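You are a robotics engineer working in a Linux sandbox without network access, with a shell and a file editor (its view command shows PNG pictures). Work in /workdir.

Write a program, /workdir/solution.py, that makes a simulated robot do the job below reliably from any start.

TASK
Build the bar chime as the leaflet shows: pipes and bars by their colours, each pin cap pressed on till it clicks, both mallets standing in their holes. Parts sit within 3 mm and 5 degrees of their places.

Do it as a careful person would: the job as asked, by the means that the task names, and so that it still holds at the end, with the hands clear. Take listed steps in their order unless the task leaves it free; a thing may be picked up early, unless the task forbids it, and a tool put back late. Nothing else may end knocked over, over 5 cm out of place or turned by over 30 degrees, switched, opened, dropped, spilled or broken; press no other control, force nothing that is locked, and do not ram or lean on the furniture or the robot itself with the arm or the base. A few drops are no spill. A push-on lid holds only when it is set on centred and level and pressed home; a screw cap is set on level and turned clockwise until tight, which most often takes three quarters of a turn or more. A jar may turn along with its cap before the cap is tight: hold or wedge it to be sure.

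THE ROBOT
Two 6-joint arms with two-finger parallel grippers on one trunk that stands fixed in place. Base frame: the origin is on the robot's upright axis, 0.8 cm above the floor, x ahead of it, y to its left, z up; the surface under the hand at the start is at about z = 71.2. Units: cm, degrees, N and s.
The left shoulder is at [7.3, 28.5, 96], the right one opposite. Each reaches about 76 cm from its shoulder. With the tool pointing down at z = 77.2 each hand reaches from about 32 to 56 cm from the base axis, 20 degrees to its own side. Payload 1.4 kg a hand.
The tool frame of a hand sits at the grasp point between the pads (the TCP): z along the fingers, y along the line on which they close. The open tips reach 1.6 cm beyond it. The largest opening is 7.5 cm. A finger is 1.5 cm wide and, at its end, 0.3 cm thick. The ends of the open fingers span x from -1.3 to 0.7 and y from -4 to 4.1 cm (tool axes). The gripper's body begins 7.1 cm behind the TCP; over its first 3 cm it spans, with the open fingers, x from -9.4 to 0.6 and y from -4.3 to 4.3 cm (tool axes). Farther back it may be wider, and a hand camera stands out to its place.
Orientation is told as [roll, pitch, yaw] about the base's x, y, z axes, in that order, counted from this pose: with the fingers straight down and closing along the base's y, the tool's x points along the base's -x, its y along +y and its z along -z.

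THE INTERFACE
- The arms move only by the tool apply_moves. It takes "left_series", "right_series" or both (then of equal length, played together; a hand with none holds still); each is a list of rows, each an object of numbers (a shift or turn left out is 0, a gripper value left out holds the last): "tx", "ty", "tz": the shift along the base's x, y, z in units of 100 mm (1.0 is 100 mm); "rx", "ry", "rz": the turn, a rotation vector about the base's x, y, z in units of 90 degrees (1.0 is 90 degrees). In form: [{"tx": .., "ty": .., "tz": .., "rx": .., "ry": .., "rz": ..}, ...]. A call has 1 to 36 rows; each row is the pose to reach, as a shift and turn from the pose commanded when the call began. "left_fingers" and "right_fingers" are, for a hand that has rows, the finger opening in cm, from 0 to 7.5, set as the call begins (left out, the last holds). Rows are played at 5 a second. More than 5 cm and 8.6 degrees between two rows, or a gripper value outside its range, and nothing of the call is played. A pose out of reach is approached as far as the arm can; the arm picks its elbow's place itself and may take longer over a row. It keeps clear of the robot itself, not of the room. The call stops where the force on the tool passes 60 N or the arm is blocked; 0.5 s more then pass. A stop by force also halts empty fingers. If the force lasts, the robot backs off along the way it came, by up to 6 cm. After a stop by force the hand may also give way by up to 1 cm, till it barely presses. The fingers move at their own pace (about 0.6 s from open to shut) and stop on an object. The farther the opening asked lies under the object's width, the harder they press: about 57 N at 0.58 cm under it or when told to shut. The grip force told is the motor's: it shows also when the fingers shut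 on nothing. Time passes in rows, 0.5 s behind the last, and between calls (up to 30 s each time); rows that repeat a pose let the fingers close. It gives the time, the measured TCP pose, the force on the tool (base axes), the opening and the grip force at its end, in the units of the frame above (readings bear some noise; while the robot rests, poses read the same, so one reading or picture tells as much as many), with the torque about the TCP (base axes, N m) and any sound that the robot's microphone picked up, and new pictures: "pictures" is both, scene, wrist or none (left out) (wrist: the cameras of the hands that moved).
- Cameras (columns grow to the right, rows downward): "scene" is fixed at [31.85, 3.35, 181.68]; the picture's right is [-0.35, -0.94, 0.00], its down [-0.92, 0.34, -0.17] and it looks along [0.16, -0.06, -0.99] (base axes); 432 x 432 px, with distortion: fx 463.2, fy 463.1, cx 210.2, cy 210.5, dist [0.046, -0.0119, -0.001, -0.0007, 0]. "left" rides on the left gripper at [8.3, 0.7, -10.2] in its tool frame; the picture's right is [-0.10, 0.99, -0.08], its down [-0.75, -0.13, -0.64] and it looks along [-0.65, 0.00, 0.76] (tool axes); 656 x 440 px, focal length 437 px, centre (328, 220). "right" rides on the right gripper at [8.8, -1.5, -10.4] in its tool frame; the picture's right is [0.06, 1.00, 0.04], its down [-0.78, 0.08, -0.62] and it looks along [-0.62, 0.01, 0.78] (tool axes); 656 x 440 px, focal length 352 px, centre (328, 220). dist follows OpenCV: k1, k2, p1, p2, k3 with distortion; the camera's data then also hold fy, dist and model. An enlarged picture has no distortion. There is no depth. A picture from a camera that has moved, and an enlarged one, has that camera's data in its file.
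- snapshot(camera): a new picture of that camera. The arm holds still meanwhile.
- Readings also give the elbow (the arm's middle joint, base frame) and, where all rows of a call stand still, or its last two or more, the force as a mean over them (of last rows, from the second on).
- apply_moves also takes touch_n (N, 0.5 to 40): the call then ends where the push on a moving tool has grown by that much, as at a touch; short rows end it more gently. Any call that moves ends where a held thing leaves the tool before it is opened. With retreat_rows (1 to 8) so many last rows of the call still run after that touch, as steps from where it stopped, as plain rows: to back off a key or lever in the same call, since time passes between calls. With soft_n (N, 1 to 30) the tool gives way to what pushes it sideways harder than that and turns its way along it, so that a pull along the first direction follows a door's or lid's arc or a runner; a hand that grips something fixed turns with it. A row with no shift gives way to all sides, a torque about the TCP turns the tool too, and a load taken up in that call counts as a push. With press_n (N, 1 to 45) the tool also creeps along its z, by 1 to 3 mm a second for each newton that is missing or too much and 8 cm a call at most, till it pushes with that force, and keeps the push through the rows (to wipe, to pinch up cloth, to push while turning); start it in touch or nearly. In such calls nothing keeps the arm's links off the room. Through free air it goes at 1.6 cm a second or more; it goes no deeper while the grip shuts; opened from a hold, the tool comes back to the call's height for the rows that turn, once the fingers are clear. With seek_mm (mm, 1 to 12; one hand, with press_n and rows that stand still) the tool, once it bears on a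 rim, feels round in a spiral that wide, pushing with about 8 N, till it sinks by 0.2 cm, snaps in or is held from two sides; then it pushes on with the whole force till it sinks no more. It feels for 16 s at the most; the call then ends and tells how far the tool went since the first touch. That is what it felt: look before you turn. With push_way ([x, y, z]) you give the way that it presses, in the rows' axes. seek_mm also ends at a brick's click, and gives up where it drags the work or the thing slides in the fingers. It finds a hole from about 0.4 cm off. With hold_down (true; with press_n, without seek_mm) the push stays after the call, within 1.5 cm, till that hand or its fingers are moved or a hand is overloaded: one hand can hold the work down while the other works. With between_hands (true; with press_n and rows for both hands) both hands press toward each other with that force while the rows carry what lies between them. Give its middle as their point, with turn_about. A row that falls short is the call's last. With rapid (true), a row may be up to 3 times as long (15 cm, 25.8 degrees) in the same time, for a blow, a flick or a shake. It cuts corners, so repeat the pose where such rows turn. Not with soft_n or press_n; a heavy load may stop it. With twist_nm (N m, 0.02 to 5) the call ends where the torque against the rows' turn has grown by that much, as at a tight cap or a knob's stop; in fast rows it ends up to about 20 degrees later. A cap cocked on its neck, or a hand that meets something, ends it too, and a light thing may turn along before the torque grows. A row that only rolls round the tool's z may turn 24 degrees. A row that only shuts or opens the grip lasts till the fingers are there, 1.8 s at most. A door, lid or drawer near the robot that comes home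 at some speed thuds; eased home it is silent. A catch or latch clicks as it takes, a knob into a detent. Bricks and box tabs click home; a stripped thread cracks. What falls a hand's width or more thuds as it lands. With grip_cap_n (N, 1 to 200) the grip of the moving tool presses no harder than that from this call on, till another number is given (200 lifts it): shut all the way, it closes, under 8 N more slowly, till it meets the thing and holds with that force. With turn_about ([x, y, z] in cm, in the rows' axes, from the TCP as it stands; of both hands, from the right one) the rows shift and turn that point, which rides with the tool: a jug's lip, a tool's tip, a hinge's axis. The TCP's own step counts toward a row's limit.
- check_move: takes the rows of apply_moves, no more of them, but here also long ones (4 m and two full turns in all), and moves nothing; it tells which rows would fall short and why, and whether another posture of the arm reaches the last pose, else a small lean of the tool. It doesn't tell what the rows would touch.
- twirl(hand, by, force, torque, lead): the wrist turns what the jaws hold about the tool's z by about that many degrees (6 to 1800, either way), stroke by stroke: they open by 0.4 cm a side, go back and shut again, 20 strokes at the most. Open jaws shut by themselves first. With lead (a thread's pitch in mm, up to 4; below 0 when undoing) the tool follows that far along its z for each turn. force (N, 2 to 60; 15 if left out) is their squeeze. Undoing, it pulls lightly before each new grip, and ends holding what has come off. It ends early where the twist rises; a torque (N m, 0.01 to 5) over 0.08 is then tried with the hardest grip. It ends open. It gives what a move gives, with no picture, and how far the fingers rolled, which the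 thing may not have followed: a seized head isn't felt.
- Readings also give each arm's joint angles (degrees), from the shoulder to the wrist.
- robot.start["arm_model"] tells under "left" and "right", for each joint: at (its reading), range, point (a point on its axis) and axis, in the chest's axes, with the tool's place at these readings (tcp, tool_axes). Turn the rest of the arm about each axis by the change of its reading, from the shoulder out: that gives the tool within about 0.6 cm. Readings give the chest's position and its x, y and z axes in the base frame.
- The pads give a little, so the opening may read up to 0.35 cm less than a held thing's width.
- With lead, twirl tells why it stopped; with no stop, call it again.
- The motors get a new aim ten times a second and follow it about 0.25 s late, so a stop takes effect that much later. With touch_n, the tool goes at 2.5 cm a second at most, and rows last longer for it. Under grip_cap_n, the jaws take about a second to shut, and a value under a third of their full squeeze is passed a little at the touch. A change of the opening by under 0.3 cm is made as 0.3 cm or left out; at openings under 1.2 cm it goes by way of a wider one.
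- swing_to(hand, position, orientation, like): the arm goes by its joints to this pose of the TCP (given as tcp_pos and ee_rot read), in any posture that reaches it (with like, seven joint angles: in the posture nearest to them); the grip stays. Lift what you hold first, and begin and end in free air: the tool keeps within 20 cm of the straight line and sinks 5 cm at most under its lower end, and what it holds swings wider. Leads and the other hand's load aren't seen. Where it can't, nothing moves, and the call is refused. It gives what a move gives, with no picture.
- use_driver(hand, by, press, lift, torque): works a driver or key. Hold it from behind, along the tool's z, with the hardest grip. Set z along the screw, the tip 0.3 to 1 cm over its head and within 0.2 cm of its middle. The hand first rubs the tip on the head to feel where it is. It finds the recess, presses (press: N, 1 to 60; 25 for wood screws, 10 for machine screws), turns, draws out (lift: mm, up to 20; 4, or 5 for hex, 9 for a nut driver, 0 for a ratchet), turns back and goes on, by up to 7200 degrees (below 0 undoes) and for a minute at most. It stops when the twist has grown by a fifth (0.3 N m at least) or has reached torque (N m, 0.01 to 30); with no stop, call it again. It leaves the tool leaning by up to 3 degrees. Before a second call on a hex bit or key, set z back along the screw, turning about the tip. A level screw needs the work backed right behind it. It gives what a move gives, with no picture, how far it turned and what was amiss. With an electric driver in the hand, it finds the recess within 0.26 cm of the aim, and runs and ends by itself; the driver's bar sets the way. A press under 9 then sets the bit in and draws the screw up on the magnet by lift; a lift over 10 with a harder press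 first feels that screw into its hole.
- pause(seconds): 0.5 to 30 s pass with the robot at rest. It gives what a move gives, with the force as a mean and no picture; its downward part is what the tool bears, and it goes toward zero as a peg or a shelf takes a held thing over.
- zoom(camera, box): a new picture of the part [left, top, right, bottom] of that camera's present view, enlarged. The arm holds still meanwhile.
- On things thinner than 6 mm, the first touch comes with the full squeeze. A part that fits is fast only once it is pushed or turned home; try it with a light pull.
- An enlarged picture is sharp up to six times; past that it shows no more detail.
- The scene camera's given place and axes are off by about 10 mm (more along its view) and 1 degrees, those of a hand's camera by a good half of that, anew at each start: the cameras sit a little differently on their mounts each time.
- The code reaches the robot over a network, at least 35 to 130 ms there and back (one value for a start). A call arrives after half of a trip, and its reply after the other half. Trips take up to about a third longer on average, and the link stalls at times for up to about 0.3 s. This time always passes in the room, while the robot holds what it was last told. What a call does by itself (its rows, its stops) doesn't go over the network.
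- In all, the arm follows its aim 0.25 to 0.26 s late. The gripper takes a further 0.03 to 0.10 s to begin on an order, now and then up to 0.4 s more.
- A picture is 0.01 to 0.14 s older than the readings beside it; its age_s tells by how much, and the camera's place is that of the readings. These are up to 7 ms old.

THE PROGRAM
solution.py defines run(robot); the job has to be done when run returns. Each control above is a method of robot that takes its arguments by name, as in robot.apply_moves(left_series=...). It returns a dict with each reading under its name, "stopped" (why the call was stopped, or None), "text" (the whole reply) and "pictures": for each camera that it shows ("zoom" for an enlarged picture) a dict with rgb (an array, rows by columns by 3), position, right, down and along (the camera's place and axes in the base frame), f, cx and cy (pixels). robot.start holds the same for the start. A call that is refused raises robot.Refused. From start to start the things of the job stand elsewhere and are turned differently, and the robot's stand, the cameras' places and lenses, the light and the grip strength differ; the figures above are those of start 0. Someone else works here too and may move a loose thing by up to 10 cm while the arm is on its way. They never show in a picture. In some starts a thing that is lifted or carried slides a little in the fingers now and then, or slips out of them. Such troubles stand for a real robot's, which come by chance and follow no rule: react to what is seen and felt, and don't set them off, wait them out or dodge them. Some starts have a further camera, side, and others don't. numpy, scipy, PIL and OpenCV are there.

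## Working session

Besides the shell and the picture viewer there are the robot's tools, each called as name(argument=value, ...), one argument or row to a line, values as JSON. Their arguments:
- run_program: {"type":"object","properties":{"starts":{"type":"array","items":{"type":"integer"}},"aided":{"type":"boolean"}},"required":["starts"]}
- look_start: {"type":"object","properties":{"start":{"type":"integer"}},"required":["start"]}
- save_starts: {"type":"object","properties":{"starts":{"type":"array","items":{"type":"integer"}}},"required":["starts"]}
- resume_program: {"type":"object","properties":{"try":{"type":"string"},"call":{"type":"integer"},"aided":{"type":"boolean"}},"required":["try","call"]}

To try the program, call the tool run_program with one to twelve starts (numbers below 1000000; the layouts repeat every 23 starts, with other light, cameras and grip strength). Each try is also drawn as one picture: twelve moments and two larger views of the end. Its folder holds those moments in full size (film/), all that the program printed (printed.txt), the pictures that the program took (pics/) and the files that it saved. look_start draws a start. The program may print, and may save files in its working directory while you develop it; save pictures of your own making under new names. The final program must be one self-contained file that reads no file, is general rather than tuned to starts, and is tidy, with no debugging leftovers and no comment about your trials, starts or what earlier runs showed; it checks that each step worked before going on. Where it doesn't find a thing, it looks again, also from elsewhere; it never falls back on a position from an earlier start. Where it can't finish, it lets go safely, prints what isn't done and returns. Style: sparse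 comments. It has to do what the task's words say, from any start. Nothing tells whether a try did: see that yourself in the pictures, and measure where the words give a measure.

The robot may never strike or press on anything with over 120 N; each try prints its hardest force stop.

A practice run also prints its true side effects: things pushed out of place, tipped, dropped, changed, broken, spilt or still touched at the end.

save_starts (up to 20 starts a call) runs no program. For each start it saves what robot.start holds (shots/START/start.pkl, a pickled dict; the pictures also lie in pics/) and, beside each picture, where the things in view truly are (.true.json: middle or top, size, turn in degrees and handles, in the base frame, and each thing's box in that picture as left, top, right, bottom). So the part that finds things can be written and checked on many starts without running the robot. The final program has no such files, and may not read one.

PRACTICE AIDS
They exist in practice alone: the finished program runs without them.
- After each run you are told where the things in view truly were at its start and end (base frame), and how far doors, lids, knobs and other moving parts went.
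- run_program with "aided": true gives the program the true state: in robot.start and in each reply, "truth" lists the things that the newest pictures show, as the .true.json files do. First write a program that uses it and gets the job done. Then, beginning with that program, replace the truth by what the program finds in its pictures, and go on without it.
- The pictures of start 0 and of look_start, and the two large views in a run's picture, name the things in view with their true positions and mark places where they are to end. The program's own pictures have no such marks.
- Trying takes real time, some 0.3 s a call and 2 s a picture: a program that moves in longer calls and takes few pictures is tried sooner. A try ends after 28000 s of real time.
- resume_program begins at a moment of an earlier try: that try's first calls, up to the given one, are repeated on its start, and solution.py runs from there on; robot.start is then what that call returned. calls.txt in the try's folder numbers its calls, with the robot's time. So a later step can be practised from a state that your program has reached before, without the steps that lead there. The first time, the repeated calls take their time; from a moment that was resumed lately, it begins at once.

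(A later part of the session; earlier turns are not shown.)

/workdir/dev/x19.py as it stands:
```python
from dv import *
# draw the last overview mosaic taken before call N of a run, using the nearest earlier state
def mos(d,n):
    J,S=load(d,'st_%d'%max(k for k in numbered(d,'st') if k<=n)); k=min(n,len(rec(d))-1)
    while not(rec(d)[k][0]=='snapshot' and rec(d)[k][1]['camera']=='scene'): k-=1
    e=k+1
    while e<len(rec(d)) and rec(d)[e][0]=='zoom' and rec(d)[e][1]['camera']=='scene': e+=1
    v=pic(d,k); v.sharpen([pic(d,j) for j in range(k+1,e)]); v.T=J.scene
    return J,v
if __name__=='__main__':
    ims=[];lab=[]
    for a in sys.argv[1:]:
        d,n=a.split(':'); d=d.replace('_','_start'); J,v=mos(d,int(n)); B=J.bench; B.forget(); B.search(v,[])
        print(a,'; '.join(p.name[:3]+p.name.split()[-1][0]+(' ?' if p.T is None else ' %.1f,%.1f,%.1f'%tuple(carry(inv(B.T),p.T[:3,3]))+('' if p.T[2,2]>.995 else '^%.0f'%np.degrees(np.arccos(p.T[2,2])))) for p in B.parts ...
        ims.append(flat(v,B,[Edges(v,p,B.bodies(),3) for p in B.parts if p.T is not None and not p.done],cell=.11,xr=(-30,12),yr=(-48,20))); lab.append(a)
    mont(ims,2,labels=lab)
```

```bash
cd /workdir && cat src/1_vis.py; cat dev/dv.py
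```

```text
import functools
import itertools
from collections import namedtuple
from contextlib import suppress

import cv2
import numpy as np
from scipy.linalg import block_diag
from scipy.optimize import least_squares, linear_sum_assignment
from scipy.sparse.csgraph import dijkstra
from scipy.spatial import ConvexHull
from scipy.spatial.distance import cdist
from scipy.spatial.transform import Rotation

UP = np.array([0.0, 0.0, 1.0])
BACKDROP = (170, 170, 175)
DIM = 12.0


# ---------------------------------------------------------------- geometry

def unit(v):
    v = np.asarray(v, float)
    return v / np.maximum(np.linalg.norm(v, axis=-1, keepdims=True), 1e-12)


def pose(p=(0, 0, 0), R=None):
    T = np.eye(4)
    T[:3, 3] = p
    if R is not None:
        T[:3, :3] = R
    return T


def turn(rotvec_deg):
    return Rotation.from_rotvec(np.array(rotvec_deg, float), degrees=True).as_matrix()


def rotvec(R):
    return Rotation.from_matrix(np.array(R[:3, :3])).as_rotvec(degrees=True)


def inv(T):
    return pose(-T[:3, :3].T @ T[:3, 3], T[:3, :3].T)


def carry(T, points):
    return np.asarray(points, float) @ T[:3, :3].T + T[:3, 3]


def nudged(T, step):
    """T shifted by step[:3] (cm) and turned about its own origin by step[3:] (degrees)."""
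    return pose(T[:3, 3] + step[:3], turn(step[3:]) @ T[:3, :3])


def offset(A, B):
    """The step that nudges B onto A."""
    return np.r_[A[:3, 3] - B[:3, 3], rotvec(A[:3, :3] @ B[:3, :3].T)]


def raised(T, height):
    lifted = T.copy()
    lifted[..., 2, 3] += height
    return lifted


def swing(a, b):
    """The smallest turn (a rotation vector in degrees) from direction a to direction b."""
    axis = np.cross(a, b)
    return unit(axis + [1e-9, 0, 0]) * np.degrees(np.arctan2(np.linalg.norm(axis), np.dot(a, b)))


def spun(T, angle):
    return T @ pose(R=turn((0, 0, angle)))


# ---------------------------------------------------------------- pictures

class View:
    """A picture with its camera; T is the camera's pose (right, down, along)."""

    def __init__(self, picture):
        self.rgb = np.asarray(picture["rgb"], np.float32)
        u, _, v = np.linalg.svd(np.array([picture[k] for k in ("right", "down", "along")], float).T)
        self.told = pose(picture["position"], u @ v)
        self.T = self.told
        self.f = float(picture["f"])
        self.centre = np.array([picture["cx"], picture["cy"]], float) - 0.5
        self.size = np.array(self.rgb.shape[1::-1])
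        self.tint, self.gain = 0j, 1.0
        if picture.get("dist") is not None:
            lens = np.array([[self.f, 0, self.centre[0]], [0, self.f, self.centre[1]], [0, 0, 1]])
            raw = lens.copy()
            raw[1, 1] = picture.get("fy", self.f)
            self.rgb = cv2.undistort(self.rgb, raw, np.array(picture["dist"], float), None, lens)

    def project(self, points):
        q = (np.asarray(points, float) - self.T[:3, 3]) @ self.T[:3, :3]
        return q[..., :2] / np.maximum(q[..., 2:], 1e-3) * self.f + self.centre

    def rays(self, pixels):
        x = (np.asarray(pixels, float) - self.centre) / self.f
        return unit(np.concatenate([x, np.ones_like(x[..., :1])], -1) @ self.T[:3, :3].T)

    def on_level(self, pixels, z):
        d = self.rays(pixels)
        return self.T[:3, 3] + d * (z - self.T[2, 3]) / d[..., 2:]

    def shifted(self, T, shift):
        """T moved so that it shows so many pixels farther on, on its level rather than up or down."""
        eye, ray, weights = self.T[:3, 3], self.rays(self.project(T[:3, 3]) + shift), np.array([1, 1, 10])
        return pose(eye + ray * ((T[:3, 3] - eye) @ (weights * ray)) / (ray @ (weights * ray)), T[:3, :3])

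    def inside(self, pixels, margin=3):
        return ((pixels > margin) & (pixels < self.size - 1 - margin)).all(-1)

    def slope(self, corner, cells, shrink):
        """The direction of the colour change in a shrunk window of the picture (3 along x, 3 along y)."""
        window = cv2.warpAffine(self.rgb, np.c_[np.eye(2), -corner], tuple(cells * shrink),
                                flags=cv2.INTER_NEAREST, borderMode=cv2.BORDER_REPLICATE)
        small = np.log(cv2.GaussianBlur(cv2.resize(window, tuple(cells), interpolation=cv2.INTER_AREA), (0, 0), 0.8) + DIM)
        g = np.concatenate([cv2.Sobel(small, -1, 1, 0), cv2.Sobel(small, -1, 0, 1)], 2) / 8
        return g / (np.linalg.norm(g, axis=2, keepdims=True) + 0.04)

    def scale(self, point):
        """Pixels per cm at this point."""
        return self.f / max((point - self.T[:3, 3]) @ self.T[:3, 2], 1.0)

    def sample(self, pixels):
        grid = np.asarray(pixels, np.float32)
        flat = grid.reshape(len(grid), -1, 2)
        out = cv2.remap(self.rgb, flat[..., 0], flat[..., 1], cv2.INTER_LINEAR, borderMode=cv2.BORDER_REPLICATE)
        return out.reshape(grid.shape[:-1] + (3,))

    def tint_at(self, pixels):
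        """The mean colour at these pixels, without the picture's own cast."""
        return np.mean(chroma(self.sample(np.atleast_2d(pixels)))) - self.tint

    def sharpen(self, tiles):
        """Enlarges the picture and lays enlarged tiles into it, matched to its colours."""
        gain = tiles[0].f / self.f
        coarse = cv2.resize(self.rgb, None, fx=gain, fy=gain, interpolation=cv2.INTER_LINEAR)
        self.rgb, self.f, self.centre = coarse.copy(), tiles[0].f, (self.centre + 0.5) * gain - 0.5
        self.size = np.array(coarse.shape[1::-1])
        for tile in tiles:
            k = self.f / tile.f
            laid = cv2.warpAffine(np.dstack([tile.rgb, np.ones_like(tile.rgb[..., 0])]),
                                  np.c_[k * np.eye(2), self.centre - k * tile.centre], tuple(self.size))
            covered = laid[..., 3] > 0.99
            fine = laid[covered, :3]
            self.rgb[covered] = fine * np.median((coarse[covered] + 1) / (fine + 1), axis=0)


def chroma(rgb):
    """Colour without brightness, as a complex number whose angle is the hue."""
    light = np.asarray(rgb, np.float32) + DIM
    return np.log(light + light.mean(-1, keepdims=True) / 2) @ (1.225 * np.exp(2j * np.pi * np.arange(3) / 3))


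def hue_gap(tint, rgb):
    return np.abs(np.angle(tint * np.conj(chroma(rgb))))


def grain(rgb, floor):
    """The way the edges run at each pixel, as a complex number with twice the angle of their normal."""
    light = np.log(cv2.GaussianBlur(rgb, (0, 0), 0.7) + DIM)
    slope = (cv2.Sobel(light, -1, 1, 0) + 1j * cv2.Sobel(light, -1, 0, 1)) / 8
    return np.mean(slope ** 2, axis=2) / (np.mean(abs(slope) ** 2, axis=2) + floor ** 2)


# ---------------------------------------------------------------- shapes

class Solid:
    """A convex shape in its body's axes, held as planes for ray casting; gleam brightens it as the body tips over."""

    rounding = gleam = 0.0

    def __init__(self, corners, colour, drawn=True):
        self.corners = np.asarray(corners, float)
        self.colour = np.array(colour, float)
        self.drawn = drawn
        self.planes = np.unique(ConvexHull(self.corners).equations.round(6), axis=0)
        self.middle = (self.corners.min(0) + self.corners.max(0)) / 2
        self.half = self.corners.max(0) - self.middle
        self.radius = np.linalg.norm(self.corners - self.middle, axis=1).max()

    def faces(self, eye, points):
        """Which points of its surface are not hidden by the shape itself."""
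        front = self.planes[self.planes[:, :3] @ eye + self.planes[:, 3] > 0]
        return (points @ front[:, :3].T + front[:, 3] > -0.04).any(1)

    def hit(self, eye, rays):
        """Distance along each ray (inf where it misses) and the normal there."""
        slope = rays @ self.planes[:, :3].T
        slope[np.abs(slope) < 1e-9] = 1e-9
        t = -(self.planes[:, :3] @ eye + self.planes[:, 3]) / slope
        entry = np.where(slope < 0, t, -np.inf)
        near, far = entry.max(1), np.where(slope > 0, t, np.inf).min(1)
        return np.where((near < far) & (near > 0), near, np.inf), self.planes[entry.argmax(1), :3]


def line_samples(a, b, step):
    n = int(np.clip(np.linalg.norm(b - a) / step, 1, 40))
    return a + np.outer((np.arange(n) + 0.5) / n, b - a), np.tile(unit(b - a), (n, 1))


def ring_samples(centre, u, v, step):
    n = int(np.clip(2 * np.pi * np.linalg.norm(u) / step, 10, 60))
    a = np.arange(n)[:, None] * 2 * np.pi / n
    return centre + np.cos(a) * u + np.sin(a) * v, unit(np.cos(a) * v - np.sin(a) * u)


class Block(Solid):
    """A six-sided shape, its corners ordered by x, then y, then z."""

    def outline(self, eye, step):
        return [line_samples(self.corners[i], self.corners[i | bit], step)
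                for i in range(8) for bit in (1, 2, 4) if not i & bit]


class Box(Block):
    def __init__(self, x, y, length, width, bottom, top, colour, drawn=True):
        super().__init__([(x + i * length / 2, y + j * width / 2, z)
                          for i in (-1, 1) for j in (-1, 1) for z in (bottom, top)], colour, drawn)


class Round(Solid):
    """An upright cylinder or cone stump; a very flat one stands for a hole or a mark."""

    def __init__(self, x, y, radius, bottom, top, colour, top_radius=None, drawn=True):
        self.ends = [(np.array([x, y, bottom]), radius), (np.array([x, y, top]), top_radius or radius)]
        self.rounding = radius
        a = np.arange(24) * np.pi / 12
        ring = np.c_[np.cos(a), np.sin(a), 0 * a]
        super().__init__(np.vstack([c + r * ring for c, r in self.ends]), colour, drawn)

    def outline(self, eye, step):
        (low, r0), (high, r1) = self.ends
        rings = [ring_samples(c, np.array([r, 0, 0]), np.array([0, r, 0]), step) for c, r in self.ends]
        if high[2] - low[2] < 0.04:
            return rings[1:]
        e = eye - low
        ratio = (r0 + (r1 - r0) * e[2] / (high[2] - low[2])) / max(np.hypot(e[0], e[1]), 1e-6)
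        if abs(ratio) < 1:
            for side in (-1, 1):
                a = np.arctan2(e[1], e[0]) + side * np.arccos(ratio)
                out = np.array([np.cos(a), np.sin(a), 0])
                rings.append(line_samples(low + r0 * out, high + r1 * out, step))
        return rings


class Ball:
    drawn, gleam = True, 0.0

    def __init__(self, z, radius, colour):
        self.middle, self.radius, self.colour = np.array([0, 0, z]), radius, np.array(colour, float)
        self.half, self.rounding = np.full(3, radius), radius

    def faces(self, eye, points):
        return np.ones(len(points), bool)

    def hit(self, eye, rays):
        along = rays @ (self.middle - eye)
        gap = along ** 2 - np.sum((self.middle - eye) ** 2) + self.radius ** 2
        t = along - np.sqrt(np.maximum(gap, 0))
        return np.where((gap > 0) & (t > 0), t, np.inf), unit(eye + t[:, None] * rays - self.middle)

    def outline(self, eye, step):
        d = eye - self.middle
        k = min(self.radius ** 2 / (d @ d), 0.99)
        u = unit(np.cross(d, [0.3, 0.9, 0.1])) * self.radius * np.sqrt(1 - k)
        return [ring_samples(self.middle + k * d, u, np.cross(unit(d), u), step)]


class Body:
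    def __init__(self, solids, T=None):
        self.solids, self.T = solids, T
        self.low = np.min([s.middle - s.half for s in solids], axis=0)
        self.high = np.max([s.middle + s.half for s in solids], axis=0)

    def gaps(self, centres, radii, most):
        """How far each of these spheres stays from the body, counted up to most."""
        local = carry(inv(self.T), centres.reshape(-1, 3))
        radii = np.broadcast_to(radii, centres.shape[:-1]).ravel()
        gaps, near = np.full(len(local), float(most)), np.arange(len(local))
        for k in (2, 1, 0):
            along = local[near, k]
            near = near[np.maximum(self.low[k] - along, along - self.high[k]) < radii[near] + most]
        local, radii = local[near], radii[near]
        for solid in self.solids if len(near) else ():
            if solid.half[2] > 0.02:
                x, y, z = (np.abs(local - solid.middle) - solid.half).T
                level = beyond(x + solid.rounding, y + solid.rounding) - solid.rounding
                gaps[near] = np.minimum(gaps[near], beyond(level, z) - radii)
        return gaps.reshape(centres.shape[:-1])


def beyond(a, b):
    """The signed distance from a corner, given the distances from its two sides."""
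    return np.where((a > 0) & (b > 0), np.sqrt(a * a + b * b), np.maximum(a, b))


def cast(view, pixels, bodies):
    """What each pixel shows: distance, id of the solid and its rough colour."""
    rays = view.rays(pixels)
    depth, owner = np.full(len(rays), np.inf), np.zeros(len(rays), np.int64)
    colour = np.tile(np.array(BACKDROP, float), (len(rays), 1))
    for body in bodies:
        eye, local = carry(inv(body.T), view.T[:3, 3]), rays @ body.T[:3, :3]
        for solid in body.solids:
            d = solid.middle - eye
            near = np.flatnonzero(d @ d - (local @ d) ** 2 < solid.radius ** 2)
            if len(near):
                t, normal = solid.hit(eye, local[near])
                first = t < depth[near]
                k = near[first]
                depth[k], owner[k] = t[first], id(solid)
                light = 0.55 + 0.45 * np.maximum(normal[first] @ body.T[2, :3], 0)
                colour[k] = np.outer(light + solid.gleam * (1 - abs(body.T[2, 2])), solid.colour)
    return depth, owner, colour


class Edges:
    """The visible edge points of one body in one view, with the colour step expected across each."""

    def __init__(self, view, body, others, spacing=5.0, limit=900):
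        self.view, self.body = view, body
        eye = carry(inv(body.T), view.T[:3, 3])
        points, tangents, owner = [], [], []
        for solid in body.solids:
            if solid.drawn:
                p, t = map(np.vstack, zip(*solid.outline(eye, spacing * np.linalg.norm(solid.middle - eye) / view.f)))
                front = solid.faces(eye, p)
                points.append(p[front])
                tangents.append(t[front])
                owner.append(np.full(front.sum(), id(solid)))
        self.points, self.tangents, self.owner = np.vstack(points), np.vstack(tangents), np.concatenate(owner)
        self.keep(view.inside(self.pixels()))
        pixels, normals = self.pixels(), self.normals()
        bodies = [body] + [b for b in others if b is not body]
        n = len(pixels)
        depth, owner, colour = cast(view, np.vstack([pixels - 1.6 * normals, pixels + 1.6 * normals]), bodies)
        depth, owner, colour = depth.reshape(2, n), owner.reshape(2, n), colour.reshape(2, n, 3)
        distance = np.linalg.norm(self.points - eye, axis=1)
        slack = 0.05 + 7 * distance / view.f
        step = np.log(colour[1] + DIM) - np.log(colour[0] + DIM)
        own = owner == self.owner
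        size = np.linalg.norm(step, axis=1)
        grey = (owner[0] != owner[1]) & (size < 1.5) & (abs(chroma(colour)) < 0.12).all(0)
        chosen = np.flatnonzero(own.any(0) & (own | (depth > distance - slack)).all(0) & (grey | (size > 0.1)))
        chosen = chosen[np.linspace(0, len(chosen) - 1, min(limit, len(chosen))).astype(int)]
        self.keep(chosen)
        self.step, self.grey = unit(step[chosen]), grey[chosen]
        hued = (abs(chroma(colour[1]) - chroma(colour[0])) > 0.45) & (colour.max(2) > 50).all(0)
        self.stress = np.eye(3) - 0.25 * hued[chosen, None, None]  # between two hues, shadows count for little

    def keep(self, which):
        self.points, self.tangents, self.owner = self.points[which], self.tangents[which], self.owner[which]

    def pixels(self):
        return self.view.project(carry(self.body.T, self.points))

    def normals(self):
        ahead = self.view.project(carry(self.body.T, self.points + 0.01 * self.tangents)) - self.pixels()
        return unit(ahead[:, ::-1] * [1, -1])

    def match(self, reach):
        """Looks along each normal for the edge; sets normal, found (pixels) and weight (0 where none)."""
        pixels, self.normal = self.pixels(), self.normals()
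        self.found, self.weight = pixels, np.zeros(len(pixels))
        if not len(pixels):
            return
        k = np.arange(-int(reach) - 3, int(reach) + 4)
        grid = pixels[:, None] + k[:, None] * self.normal[:, None]
        side = (self.normal[:, ::-1] * [1, -1])[:, None]
        profile = sum(self.view.sample(grid + s * side) for s in (-2, -1, 0, 1, 2)) / 5
        slope = (profile[:, 3:-1] - profile[:, 1:-3]) + 0.5 * (profile[:, 4:] - profile[:, :-4])
        step = np.log(profile[:, 4:] + DIM) - np.log(profile[:, :-4] + DIM)
        size, contrast = np.linalg.norm(slope, axis=2), np.linalg.norm(step, axis=2) * self.view.gain
        agree = np.sum(unit(step @ self.stress) * unit(self.step[:, None] @ self.stress), axis=2)
        agree[self.grey] = np.maximum(agree[self.grey], 0.6)  # grey on grey may be lighter or darker
        score = (contrast / (contrast + 0.15) * np.clip((agree + 0.1) / 0.8, 0, 1) * (contrast > 0.07))[:, 1:-1]
        a, b, c = size[:, :-2], size[:, 1:-1], size[:, 2:]
        score = score * ((b >= a) & (b > c))
        best = (score * np.exp(-0.7 * (k[3:-3] / reach) ** 2)).argmax(1)
        row = np.arange(len(best))
        a, b, c = a[row, best], b[row, best], c[row, best]
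        shift = k[3:-3][best] + np.clip(0.5 * (c - a) / np.maximum(2 * b - a - c, 1e-6), -0.5, 0.5)
        self.found, self.weight = pixels + shift[:, None] * self.normal, score[row, best]

    def errors(self):
        return np.sum((self.pixels() - self.found) * self.normal, axis=1)

    def support(self, within=1.5, which=...):
        borne_out = ((self.weight > 0.25) & (np.abs(self.errors()) < within))[which]
        return float(borne_out.mean()) if len(borne_out) else 0.0

    def gradients(self):
        """The points in the base frame, and how each one's error changes as it moves."""
        points, view = carry(self.body.T, self.points), self.view
        q = (points - view.T[:3, 3]) @ view.T[:3, :3]
        g = np.c_[self.normal, -np.sum(self.normal * q[:, :2], axis=1) / q[:, 2]] * view.f / q[:, 2:]
        return points, g @ view.T[:3, :3].T

    def expected_slopes(self):
        normals = self.normals()
        return np.c_[normals[:, :1] * self.step, normals[:, 1:] * self.step].astype(np.float32)

    def agreement(self, poses, shrink):
        """How well the edges agree with the picture for each of these poses of the body."""
        pixels = self.view.project(self.points @ poses[:, :3, :3].swapaxes(1, 2) + poses[:, None, :3, 3])
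        cells = self.view.size // shrink
        x, y = np.moveaxis(((pixels + 0.5) // shrink).clip(0, cells - 1).astype(int), -1, 0)
        along = np.einsum("pnc,nc->pn", self.view.slope(np.zeros(2), cells, shrink)[y, x], self.expected_slopes())
        return np.sum(np.maximum(along, 0) ** 2, axis=1)

    def best_shift(self, reach, shrink):
        """The picture shift (pixels) at which the edges agree best with the picture, and how well."""
        n = int(np.ceil(reach / shrink))
        pixels = self.pixels()
        shown = self.view.inside(pixels, 0)
        if not shown.any():
            return np.zeros(2), 0.0
        corner = np.floor(pixels[shown].min(0)) - (n + 2) * shrink
        cells = ((pixels[shown] - corner + 0.5) // shrink).astype(int)
        slope = self.view.slope(corner, cells.max(0) + n + 3, shrink)
        score = np.zeros((2 * n + 1, 2 * n + 1), np.float32)
        for (x, y), w in zip(cells, self.expected_slopes()[shown]):
            score += np.maximum(slope[y - n:y + n + 1, x - n:x + n + 1] @ w, 0) ** 2
        y, x = np.unravel_index(score.argmax(), score.shape) if score.any() else (n, n)
        return shrink * np.array([x - n, y - n], float), float(score.max()) / len(pixels)

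    def best_run(self, field, reach):
        """The picture shift at which the most edge runs with the field's grain, and how much of it (cm)."""
        pixels, n = self.pixels(), int(reach)
        lengths = 7.5 / np.exp(-cdist(pixels, pixels) ** 2 / 18).sum(1) / self.view.scale(self.body.T[:3, 3])
        field, score = np.pad(field, n), np.zeros((2 * n + 1, 2 * n + 1))
        for (x, y), way, length in zip(pixels.round().astype(int), (self.normals() @ [1, -1j]) ** 2, lengths):
            score += length * ((field[y:y + 2 * n + 1, x:x + 2 * n + 1] * way).real - 0.1)
        y, x = np.unravel_index(score.argmax(), score.shape)
        return np.array([x - n, y - n], float), score.max()


def support(edge_sets):
    """The share of the expected edge points that the pictures bear out, and their number."""
    count = sum(len(e.points) for e in edge_sets)
    return sum(e.support() * len(e.points) for e in edge_sets) / max(count, 1), count


class Unknown:
    """A pose to be fitted, shared by some bodies or views; spread is its covariance beforehand."""

    def __init__(self, things, spread):
        self.things, self.prior, self.firmness = things, things[0].T, np.linalg.inv(spread)
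        if getattr(things[0], "is_round", False):  # its spin doesn't show, so it is held
            self.firmness[3:, 3:] += 100 * np.outer(self.prior[:3, 2], self.prior[:3, 2])

    @property
    def T(self):
        return self.things[0].T

    def put(self, T):
        for thing in self.things:
            thing.T = T

    def effect(self, edges, points, slopes):
        sign = (edges.body in self.things) - (edges.view in self.things)
        return sign * np.c_[slopes, np.radians(np.cross(points - self.T[:3, 3], slopes))]


def refine(unknowns, make_edges, reaches):
    """Moves bodies and views till the edges fit; gives the last edges and the covariance."""
    firmness = block_diag(*[u.firmness for u in unknowns])
    for reach in reaches:
        edge_sets = make_edges()
        for edges in edge_sets:
            edges.match(reach)
        for _ in range(3):
            H, g = firmness, firmness @ np.concatenate([offset(u.T, u.prior) for u in unknowns])
            for edges in edge_sets:
                points, slopes = edges.gradients()
                J, e = np.hstack([u.effect(edges, points, slopes) for u in unknowns]), edges.errors()
                w = edges.weight / (1 + (e / (0.4 + reach / 4)) ** 2) / (0.5 + reach / 4) ** 2
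                H, g = H + J.T @ (J * w[:, None]), g + J.T @ (w * e)
            for u, step in zip(unknowns, np.linalg.solve(H, -g).reshape(-1, 6)):
                u.put(nudged(u.T, step))
    return edge_sets, np.linalg.inv(H)


def loose(shift, angle):
    """A pose covariance from standard deviations in cm and degrees."""
    return np.diag(np.r_[np.ones(3) * shift, np.ones(3) * angle] ** 2)


def aim_roughly(view, body, others, reach, turns=(0,), zooms=(0,)):
    """Turns the view's camera so that the body falls about where the picture shows it."""
    edges, start = Edges(view, body, others, limit=300), view.T
    if len(edges.points) < 20:
        return
    distance = np.linalg.norm(carry(body.T, edges.points).mean(0) - start[:3, 3])
    tries = []
    for angle in turns:
        for zoom in zooms:
            view.T = nudged(start, np.r_[start[:3, 2] * zoom * distance, start[:3, 2] * angle])
            shift, score = edges.best_shift(reach, 3)
            middle = edges.pixels().mean(0)
            tries.append((score, nudged(view.T, np.r_[0, 0, 0, swing(view.rays(middle + shift), view.rays(middle))])))
    view.T = max(tries, key=lambda t: t[0])[1]
from lib import *
import lib,pickle,time,json,sys
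from mont import mont
np.set_printoptions(precision=2,suppress=True,linewidth=190)
def draw(v,Es,sc=1,corner=(0,0),size=None):
    corner=np.array(corner,float); size=tuple(int(x) for x in (v.size*sc if size is None else size))
    im=np.clip(cv2.warpAffine(v.rgb,np.c_[np.eye(2)*sc,-corner*sc],size,flags=cv2.INTER_CUBIC),0,255).astype(np.uint8)
    for E in Es:
        if E.view is not v: continue
        if not hasattr(E,'weight'): E.match(2)
        ok=(E.weight>.25)&(np.abs(E.errors())<1.5)
        for p,o in zip(E.pixels(),ok):
            cv2.circle(im,tuple(int(x) for x in np.round((p-corner)*sc*16)),10,(0,255,255) if o else (255,0,255),-1,cv2.LINE_AA,4)
    return im
def crop(v,Es,p,half=100,sc=3):
    return draw(v,Es,sc,v.project(p)-half/sc,(2*half,2*half))
from PIL import Image
import glob
import functools
@functools.cache
def files(d):
    L=pickle.load(open(d+'/rec.pkl','rb')); P=[(k,c) for k,l in enumerate(L) for c in sorted(l[2]['pictures'])]
    return dict(zip(P,sorted(glob.glob(d+'/pics/*.png'),key=lambda f:(int(f.split('/')[-1].split('_')[0]),f))))
class Replay:
    class Refused(Exception): pass
    def __init__(s,d):
        s.d=d; s.log=pickle.load(open(d+'/rec.pkl','rb')); s.k=0; s.start=s.get()
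    def get(s):
        r=dict(s.log[s.k][2]); r['pictures']={c:{**p,'rgb':np.array(Image.open(files(s.d)[s.k,c]).convert('RGB'))} for c,p in r['pictures'].items()}; s.k+=1; return r
    def __getattr__(s,name):
        def f(**kw):
            if name=='apply_moves':
                if s.k<len(s.log) and s.log[s.k][0]==name: return s.get()
                return next(l[2] for l in s.log[s.k-1::-1] if 'left_tcp_pos' in l[2])
            while s.log[s.k][0]=='apply_moves': print('skip',s.k); s.k+=1
            return s.get()
        return f
class Fake:
    """Ideal arms, no pictures."""
    def __init__(s,i): s.start=pickle.load(open(f'/workdir/shots/{i}/start.pkl','rb')); s.rows=0
def fake_play(a,reads,fingers=None,**o):
    for A,B in zip([a.aim]+reads,reads):
        d=offset(B,A); assert np.linalg.norm(d[:3])<5 and np.linalg.norm(d[3:])<8.6,d
    a.robot.rows+=len(reads); a.aim=a.read=reads[-1]; a.width=fingers or a.width
def truth(i):
    t=json.load(open(f'/workdir/shots/{i}/pics/000_scene.true.json')); return t['things'] if isinstance(t,dict) and 'things' in t else t
def true_job(i):
    O=pickle.load(open('/workdir/dev/cal7.pkl','rb'))[i]
    J=Job(Fake(i))
    for a in J.arms: a.fold()
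    J.set_bench(O['F'],O['s']); B=J.bench; B.unseen=[]; ms=list(B.mallets); cs=list(B.caps)
    for t in truth(i):
        n=t['name']; m=np.array(t['centre'],float)
        if 'pipe' in n: p=B.pipes[COLOURS.index(n.split()[0])]; p.T=pose((*m[:2],B.mat_z+p.length))
        elif 'bar' in n: p=B.bars[COLOURS.index(n.split()[0])]; p.T=pose((*m[:2],B.mat_z+RAIL*B.s+p.length),turn((0,0,t['yaw']+90)))
        elif 'mallet' in n: p=ms.pop(); p.T=pose((*m[:2],B.mat_z+p.length))
        elif 'cap' in n: p=cs.pop(); p.T=pose((*m[:2],B.mat_z+p.length-MAT*B.s*(B.off_mat(m)>0)))
    for p,xy in zip(cs,((-27,-28),(-28,-36),(-26.5,-33),(-26.5,-40))): p.T=pose(carry(B.T,(*xy,-9.12*B.s+p.length)))
    for p,s in zip(sorted(B.caps,key=lambda p:-p.T[1,3])+sorted(B.mallets,key=lambda p:-p.T[1,3]),B.pins+B.holes): p.seat=s
    return J
import re,functools,os
@functools.cache
def rec(d): return pickle.load(open(f'/workdir/runs/{d}/rec.pkl','rb'))
def pic(d,k):
    (c,p),=rec(d)[k][2]['pictures'].items(); return View({**p,'rgb':np.array(Image.open(files('/workdir/runs/'+d)[k,c]).convert('RGB'))})
def surveys(d): return [int(x) for x in re.findall(r'^SURVEY (\d+)',open(f'/workdir/runs/{d}/log.txt').read(),re.M)]
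def numbered(d,kind): return sorted(int(f.split('_')[-1][:-4]) for f in glob.glob(f'/workdir/runs/{d}/{kind}_*.pkl'))
def load(d,name):
    """Job in a saved state, replaying pictures from there."""
    S=pickle.load(open(f'/workdir/runs/{d}/{name}.pkl','rb')); R=Replay('/workdir/runs/'+d); R.k=S.get('k',S['call']+1)
    if 'arm_model' not in R.start or 'left' not in R.start['pictures']: R.start=pickle.load(open(sorted(glob.glob('/workdir/runs/*_'+d.split('_')[1]+'/start.pkl'))[0],'rb'))
    J=Job(R); J.set_bench(S['F'],S['s']); J.scene=S['scene']; J.bench.unseen=[]
    for p,v in zip(J.bench.parts,S['parts']): p.T,p.done,p.seat=v
    last=next(l[2] for l in R.log[R.k-1::-1] if 'left_tcp_pos' in l[2])
    for i,(a,v) in enumerate(zip(J.arms,S['arms'])):
        a.zero,a.mount,a.aim,a.hold,k=v; a.load=None if k is None else J.bench.parts[k]; a.note(last)
        if 'reads' in S: a.read,a.width=S['reads'][i]
    return J,S
def mosaic(d,n):
    J,S=load(d,f'st_{n}'); k=n
    while not(rec(d)[k][0]=='snapshot' and rec(d)[k][1]['camera']=='scene'): k-=1
    e=k+1
    while e<=n and rec(d)[e][0]=='zoom' and rec(d)[e][1]['camera']=='scene': e+=1
    v=pic(d,k); v.sharpen([pic(d,j) for j in range(k+1,e)]); v.T=J.scene
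    return J,v
def flat(v,B,Es=(),cell=.09,xr=(-37,11),yr=(-52,46),z=None):
    xs,ys=np.meshgrid(np.arange(xr[1],xr[0],-cell),np.arange(yr[1],yr[0],-cell),indexing='ij'); z=B.mat_z+1 if z is None else z
    im=np.clip(v.sample(v.project(carry(B.T,np.stack([xs,ys,0*xs+z-B.deck_z],-1)))),0,255).astype(np.uint8)
    for E in Es:
        if not len(E.points): continue
        P=carry(inv(B.T),v.on_level(E.pixels(),z))
        for p in P: cv2.circle(im,(int((yr[1]-p[1])/cell*16),int((xr[1]-p[0])/cell*16)),6,(255,0,255),-1,cv2.LINE_AA,4)
    return im
def mosaics(pat='*'):
    for f in sorted(glob.glob(f'/workdir/dev/ms/{pat}.pkl')):
        D,F,s,done=pickle.load(open(f,'rb')); v=View.__new__(View); v.__dict__=D; v.gain=1.; v.rgb=v.rgb.astype(np.float32); B=Bench(F,s); B.unseen=[]
        for k,T in done.items(): B.parts[k].T=T; B.parts[k].done=True
        yield f.split('/')[-1][:-4],v,B
def los(sel=lambda tag,k:True):
    for tag,D,S,H in pickle.load(open('/workdir/dev/los.pkl','rb')):
        if not sel(tag,S['part']): continue
        v=View.__new__(View); v.__dict__=D; v.gain=1.; v.rgb=v.rgb.astype(np.float32); B=Bench(S['F'],S['s']); B.unseen=[]
        for p,x in zip(B.parts,S['parts']): p.T,p.done,p.seat=x
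        yield tag,v,B,B.parts[S['part']],[Body(hand_solids(w),T) for T,w in H]
```

```bash
cd /workdir/dev && cat ../src/*.py > lib.py && sed -e 's/yr=(-48,20)/yr=(-18,48)/' -e 's/cell=.11/cell=.09/' x19.py > x20.py && python x20.py 037_92:234 037_92:293 037_92:318 037_92:509
```

```text
037_92:234 redb -10.6,23.6,-6.6; orab -13.4,36.9,-6.6; yelb -13.4,20.2,-6.6; greb -13.4,31.3,-6.6; blub -14.7,-0.6,-6.6; purb -19.6,-0.0,-6.6; pinc -20.1,-33.9,-6.9; pinc -19.4,-20.4,-6.9; pinc -19.7,-42.9,-8.3; pinc -25.3,-33.7,-8.3; pinc -26.8,-25.0,-8.3; pinc -26.0,-16.0,-8.3; malm -1.0,-23.5,8.3; malm -1.0,-32.6,8.3
037_92:293 orab -5.6,29.5,-6.6; yelb -13.4,20.2,-6.6; greb ?; blub -14.7,-0.6,-6.6; purb -19.6,-0.0,-6.6; pinc -20.1,-33.9,-6.9; pinc -19.4,-20.4,-6.9; pinc -19.7,-42.9,-8.3; pinc -25.3,-33.7,-8.3; pinc -26.8,-25.0,-8.3; pinc -26.0,-16.0,-8.3; malm -1.0,-23.5,8.3; malm -1.0,-32.6,8.4
037_92:318 orab ?; yelb -13.4,20.2,-6.6; greb -13.4,31.4,-6.5; blub -14.7,-0.6,-6.6; purb -19.6,-0.0,-6.6; pinc -19.4,-20.4,-6.9; pinc -20.1,-33.9,-6.9; pinc -19.7,-42.9,-8.3; pinc -25.3,-33.7,-8.3; pinc -26.8,-25.0,-8.3; pinc -26.0,-16.0,-8.3; malm -1.0,-23.5,8.3; malm -1.0,-32.6,8.3
037_92:509 orab ?; yelb -13.4,20.2,-6.6; greb -13.4,31.4,-6.5; blub -14.7,-0.6,-6.6; purb -19.6,-0.0,-6.6; pinc -19.4,-20.4,-6.9; pinc -20.1,-33.9,-6.9; pinc -25.3,-33.7,-8.3; pinc -19.7,-42.9,-8.3; pinc -26.8,-25.0,-8.3; pinc -26.0,-16.0,-8.3; malm -1.0,-23.5,8.3; malm -1.0,-32.6,8.3
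```

View /workdir/m.png

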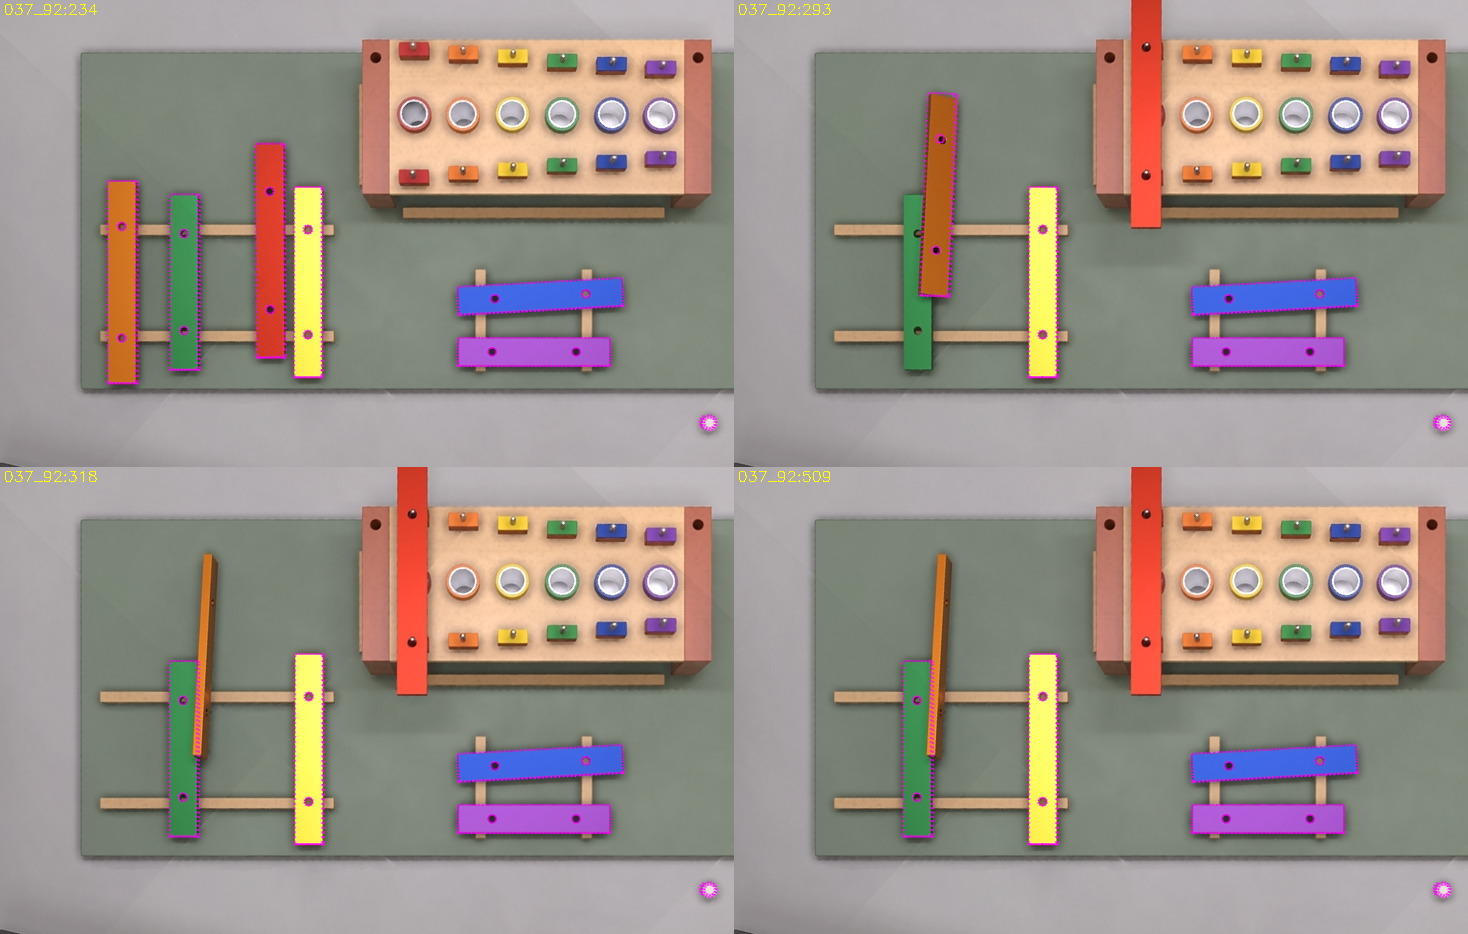

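```bash
cd /workdir && awk '/^760 mallet/{f=1} f' runs/037_start80/log.txt | cut -c1-220 | head -75; echo; awk '/^762 mallet/{f=1} f' runs/037_start71/log.txt | cut -c1-220 | head -24; cat dev/k1.py
```

```text
760 mallet right (60, 0, 0.5)  1536.4
   dip (2.4, -0.15) [ 0.07 -0.01  0.21] [0.08 0.09 0.55]
   moved [ 0.17 -0.42 -0.46] width -0.16 hold [0.4  0.   0.04 0.   0.71 0.  ]
   dip (2.6, 1.5) [-0.02 -0.27 -0.4 ] [-0.15 -0.11 -0.62]
   sight 774  [0.98, 0.97, 0.0, 0.0, 0.86, 0.71] foot [-0.51 -0.24  1.14] lean [1.3 0.4] dhold [-0.1  0.   0.  -0.2  0.8  0.3] lag [-0.17 -0.12 -0.59]
   dip (1.2, np.float64(-0.95)) [ 0.01 -0.02 -0.23] [0.08 0.13 0.28]
   sight 779  [1.0, 0.96, 0.0, 0.0, 0.8, 0.75] foot [ 0.2   0.35 -0.13] lean [-0.4 -0.3] dhold [-0.  -0.  -0.  -0.   0.1 -0. ] lag [0.22 0.25 0.27]
   dip (2.6, 1.5) [ 0.01 -0.03 -0.14] [-0.15 -0.12 -0.41]
   sight 784  [0.98, 1.0, 0.0, 0.0, 0.91, 0.63] foot [-0.22 -0.06  1.66] lean [0.5 0.5] dhold [-0.   0.   0.  -0.   0.1 -0. ] lag [-0.16 -0.13 -0.39]
   dip (1.2, np.float64(-0.95)) [-0.06  0.02 -0.17] [0.09 0.12 0.42]
   sight 789  [1.0, 0.99, 0.0, 0.0, 0.79, 0.71] foot [ 0.19  0.26 -0.16] lean [-0.4 -0.2] dhold [ 0. -0. -0. -0.  0. -0.] lag [0.23 0.18 0.41]
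   dip (2.6, 1.5) [ 0.01  0.05 -0.2 ] [-0.16 -0.06 -0.61]
   sight 794  [1.0, 0.96, 0.0, 0.0, 0.87, 0.74] foot [-0.21  0.02  1.27] lean [0.5 0.3] dhold [-0. -0. -0.  0.  0. -0.] lag [-0.17 -0.07 -0.59]
   dip (1.2, np.float64(-0.95)) [ 0.04  0.05 -0.02] [0.09 0.05 0.4 ]
   sight 799  [0.98, 0.98, 0.0, 0.0, 0.85, 0.69] foot [ 0.19  0.19 -0.14] lean [-0.3 -0.3] dhold [-0.   0.   0.  -0.   0.1  0. ] lag [0.22 0.18 0.39]
   sight 803  [0.97, 0.95, 0.0, 0.0, 0.82, 0.73] foot [ 0.18  0.21 -0.14] lean [-1.4 -1.1] dhold [ 0.  -0.  -0.  -0.  -0.1 -0. ] lag [0.76 0.6  0.8 ]
   dip (2.6, 1.5) [ 0.06 -0.05 -0.  ] [-0.08 -0.12 -0.53]
   sight 808  [0.98, 0.98, 0.0, 0.0, 0.87, 0.74] foot [-0.17 -0.15  1.37] lean [0.6 0.4] dhold [ 0.   0.  -0.  -0.   0.1  0. ] lag [-0.09 -0.13 -0.51]
   dip (1.2, np.float64(-0.95)) [0.09 0.05 0.02] [0.13 0.15 0.4 ]
   sight 813  [1.0, 0.95, 0.0, 0.0, 0.86, 0.69] foot [ 0.31  0.18 -0.16] lean [-0.3 -0.3] dhold [-0.  -0.   0.   0.   0.1 -0. ] lag [0.24 0.28 0.39]
   dip (2.6, 1.5) [-0.11 -0.08 -0.49] [-0.06 -0.08 -0.46]
   sight 818  [0.97, 0.98, 0.0, 0.0, 0.89, 0.62] foot [-0.07 -0.17  1.4 ] lean [0.6 0.3] dhold [ 0.  0.  0. -0. -0.  0.] lag [-0.08 -0.09 -0.44]
   dip (1.2, np.float64(-0.95)) [-0.03  0.02 -0.37] [0.07 0.18 0.37]
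   sight 823  [1.0, 0.97, 0.0, 0.0, 0.78, 0.71] foot [ 0.09  0.41 -0.17] lean [-0.4 -0.3] dhold [-0. -0.  0. -0.  0. -0.] lag [0.19 0.32 0.36]
   dip (2.6, 1.5) [-0.04 -0.03 -0.14] [-0.13 -0.04 -0.36]
   sight 828  [1.0, 0.98, 0.0, 0.0, 0.87, 0.75] foot [-0.33  0.02  1.57] lean [0.6 0.4] dhold [ 0.   0.  -0.  -0.   0.1  0. ] lag [-0.14 -0.05 -0.34]
   dip (1.2, np.float64(-0.95)) [ 0.   -0.01 -0.47] [0.2  0.15 0.43]
   sight 833  [0.97, 0.96, 0.0, 0.0, 0.79, 0.75] foot [ 0.42  0.28 -0.15] lean [-0.7 -0.4] dhold [ 0.  -0.   0.   0.  -0.1 -0.1] lag [0.4  0.3  0.41]
   dip (2.6, 1.5) [-0.07  0.04 -0.38] [-0.13  0.02 -0.6 ]
   sight 838  [1.0, 0.97, 0.0, 0.0, 0.88, 0.77] foot [-0.22  0.01  1.27] lean [0.4 0.1] dhold [ 0.   0.  -0.  -0.   0.2  0. ] lag [-0.14  0.01 -0.58]
   dip (1.2, np.float64(-0.95)) [-0.01 -0.02  0.01] [ 0.02  0.01 -0.16]
   sight 843  [0.98, 0.95, 0.0, 0.0, 0.8, 0.7] foot [ 0.23 -0.27 -0.71] lean [0.  0.3] dhold [-0.  -0.  -0.   0.  -0.1 -0. ] lag [-0.04 -0.06 -0.15]
   sight 847  [0.98, 0.95, 0.0, 0.0, 0.77, 0.7] foot [ 0.18 -0.27 -2.37] lean [0.1 0.3] dhold [ 0.  -0.  -0.  -0.   0.2 -0. ] lag [-0.07 -0.03  0.01]
   sight 856 ALT [0.97, 0.9, 0.0, 0.0, 0.79, 0.75] foot [ 0.05 -0.08 -3.1 ] lean [2.9 1.5] dhold  lag [0.18 0.08 0.27]
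EVENT 859 ['stopped in row 13 (right hand): the held thing left the tool; the commanded pose is now the measured one']
EVENT 860 ['stopped (right hand): the held thing left the tool; the commanded pose is now the measured one']
Looking again: right arm: stopped in row 13 (right hand): the held thing left the tool; the commanded pose is now the measured one.
SURVEY 872 malm 5,-14,12.9
kept 872 call 872
872 mallet left (50, 0, 0.5)  1705.9
   dip (2.4, -0.15) [-0.04  0.08 -0.13] [-0.05  0.13  0.3 ]
   moved [ 0.03 -0.11 -0.22] width -0.2 hold [ 0.    0.    0.18  0.    0.58 -0.  ]
   dip (2.6, 1.5) [-0.08 -0.05 -0.23] [-0.15 -0.02 -0.26]
   sight 886  [0.98, 0.81, 0.0, 0.0, 0.79, 0.8] foot [0.18 1.05 1.36] lean [-1.7 -3.3] dhold [-0.  -0.  -0.1 -2.6 -0.9  3.2] lag [-0.16 -0.02 -0.26]
   dip (1.2, np.float64(-0.95)) [-0.13  0.11 -0.19] [0.06 0.03 0.45]
   sight 891  [1.0, 0.91, 0.0, 0.0, 0.82, 0.81] foot [0.3  0.64 0.05] lean [-1. -2.] dhold [-0.  -0.  -0.  -1.6  0.5  1.8] lag [ 0.28 -0.12  0.44]
   dip (2.6, 1.5) [-0.14 -0.02 -0.15] [-0.13 -0.12 -0.03]
   sight 896  [1.0, 0.88, 0.0, 0.0, 0.79, 0.8] foot [-0.12  0.9   1.92] lean [-0.4 -3.1] dhold [-0.   0.  -0.  -0.5  0.   0.6] lag [-0.13 -0.12 -0.03]
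   dip (1.2, np.float64(-0.95)) [-0.07  0.04 -0.03] [-0.08  0.05  0.28]
   sight 901  [1.0, 0.87, 0.11, 0.0, 0.81, 0.8] foot [-0.1  -0.03 -0.41] lean [-0.3  0.5] dhold [ 0.  -0.  -0.   0.   0.1 -0.1] lag [ 0.06 -0.01  0.28]
   sight 905  [1.0, 0.85, 0.0, 0.0, 0.83, 0.78] foot [ 0.03  0.02 -2.36] lean [-0.4  0.4] dhold [-0.   0.   0.  -0.  -0.3  0.1] lag [0.04 0.02 0.21]
   sight 914  [1.0, 0.79, 0.0, 0.0, 0.82, 0.79] foot [-0.06  0.01 -2.74] lean [ 3.4 -0.8] dhold  lag [0.1  0.01 0.21]
   sight 924  [1.0, 0.91, 0.0, 0.0, 0.83, 0.78] foot [ 0.02  0.   -2.74] lean [-1.5  0.7] dhold  lag [ 0.51 -0.23  0.46]
   sight 934  [1.0, 0.91, 0.0, 0.0, 0.82, 0.78] foot [ 0.05 -0.03 -2.73] lean [-2.1  1.3] dhold  lag [ 0.32 -0.07  0.33]
   sight 944  [1.0, 0.82, 0.0, 0.0, 0.83, 0.79] foot [-0.08  0.   -2.8 ] lean [3.1 0.4] dhold  lag [0.13 0.03 0.2 ]
   sight 954  [1.0, 0.79, 0.0, 0.0, 0.83, 0.79] foot [-0.07  0.01 -2.74] lean [ 3.8 -0.9] dhold  lag [ 0.22 -0.06  0.3 ]
   sight 964  [1.0, 0.89, 0.0, 0.0, 0.83, 0.78] foot [-0.01  0.03 -2.74] lean [-1.   0.4] dhold  lag [ 0.19 -0.07  0.34]
   sight 974  [1.0, 0.75, 0.0, 0.0, 0.83, 0.77] foot [-0.07  0.01 -2.73] lean [ 3.7 -0.9] dhold  lag [ 0.32 -0.17  0.31]
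   sight 984  [1.0, 0.84, 0.0, 0.0, 0.82, 0.78] foot [-0.05  0.05 -2.75] lean [-0.   0.1] dhold  lag [ 0.25 -0.13  0.29]
   sight 991  [0.92, 0.99, 0.64, 0.79, 0.78, 0.76] foot [-0.04  0.01 -2.75] lean [-0.1  0.2] dhold  lag [ 0.24 -0.1   0.51]
   sight 997  [1.0, 0.8, 0.74, 0.63, 0.84, 0.86] foot [-0.01 -0.06 -2.77] lean [ 0.  -0.3] dhold  lag [-0.08 -0.08  0.05]
The bar chime is built.
calls 1000 real 2347 cpu 210 MB 298

762 mallet left (70, 0, 0.5)  1395.5
   dip (2.4, -0.15) [ 0.06  0.05 -0.24] [0.09 0.04 0.49]
   moved [ 0.09  0.1  -0.03] width -0.15 hold [0.19 0.   0.09 0.   0.24 0.  ]
   dip (2.6, 1.5) [-0.15  0.07 -0.35] [-0.04  0.09  0.26]
   sight 776  [0.95, 1.0, 0.0, 0.0, 0.82, 0.88] foot [ 0.46 -0.19  1.88] lean [-0.9  0.6] dhold [-0.  -0.   0.   0.1 -1.  -0.3] lag [-0.05  0.08  0.26]
   dip (1.2, np.float64(-0.95)) [-0.05  0.04 -0.16] [ 0.09 -0.    0.72]
   sight 781  [0.95, 1.0, 0.0, 0.0, 0.8, 0.86] foot [ 0.05 -0.12 -0.26] lean [-0.4  0.4] dhold [ 0.   0.  -0.  -0.1  0.3  0. ] lag [ 0.3  -0.13  0.72]
   sight 785  [0.97, 1.0, 0.0, 0.0, 0.78, 0.85] foot [ 1.27 -0.48 -0.31] lean [-2.9  1.2] dhold [-0.   0.   0.  -0.   0.3 -0. ] lag [ 1.59 -0.5   2.57]
Looking again: left arm: held back.
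   dip (1.8, -0.25) [-0.02 -0.05 -0.04] [ 0.03 -0.1   0.5 ]
SURVEY 811 malm -1,-32,8.2; malm -18,9,-6.7^88
kept 811 call 811
811 mallet left (60, 0, 0.85)  1484.8
   dip (2.4, -0.15) [-0.02 -0.01 -0.08] [-0.01 -0.07  0.19]
   moved [ 0.06 -0.07  0.02] width -0.15 hold [ 0.03  0.    0.08  0.    0.04 -0.  ]
   dip (2.6, 1.5) [-0.07  0.07  0.02] [-0.1   0.07  0.16]
   sight 825  [0.98, 1.0, 0.0, 0.0, 0.8, 0.91] foot [-0.34  0.11  1.75] lean [ 1.2 -0.4] dhold [ 0.1 -0.   0.   0.1  1.3 -0.1] lag [-0.1   0.07  0.16]
   dip (1.2, np.float64(-0.95)) [-0.06  0.07 -0.17] [ 0.17 -0.07  0.94]
   sight 830  [0.98, 1.0, 0.0, 0.0, 0.82, 0.88] foot [ 0.22 -0.32 -0.02] lean [-0.2  0.5] dhold [-0.   0.   0.  -0.   0.7 -0. ] lag [ 0.44 -0.17  0.93]
   dip (2.6, 1.5) [-0.22  0.15 -0.26] [-0.12  0.05  0.18]
   sight 835  [1.0, 1.0, 0.0, 0.0, 0.81, 0.86] foot [-0.23  0.02  1.57] lean [ 0.3 -0.2] dhold [ 0.   0.  -0.  -0.  -0.6  0. ] lag [-0.13  0.05  0.18]
   dip (1.2, np.float64(-0.95)) [-0.06 -0.01 -0.23] [ 0.14 -0.    0.88]
   sight 840  [0.98, 1.0, 0.0, 0.0, 0.81, 0.88] foot [ 0.23 -0.29 -0.02] lean [-0.2  0.6] dhold [-0.   0.   0.  -0.   0.6 -0.1] lag [ 0.38 -0.12  0.88]
   dip (2.6, 1.5) [-0.17 -0.02 -0.32] [-0.05 -0.05  0.16]
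from dv import *
d=sys.argv[1]; a,b=int(sys.argv[2]),int(sys.argv[3]); last=None; arr=lambda s:np.array([float(x) for x in s.split()])
for l in open(f'/workdir/runs/{d}/log.txt'):
    m=re.match(r'(\d+) ',l)
    if m and a<=int(m[1])<b: print(l.strip())
    if l.startswith('   dip'): last=l
    m=re.match(r'   sight (\d+).*?\[(.*?)\] foot \[(.*?)\] lean \[(.*?)\].*lag \[(.*?)\]',l)
    if m and a<=int(m[1])<b and last:
        if '(2.6' in last: print(m[1],'hover',arr(m[3]),'lag',arr(m[5])[:2],end=' ')
        else: print('-> foot',arr(m[3]),'lag',arr(m[5]),'cmd',(arr(m[3])-arr(m[5]))[:2],'lean',m[4])
        last=None
```

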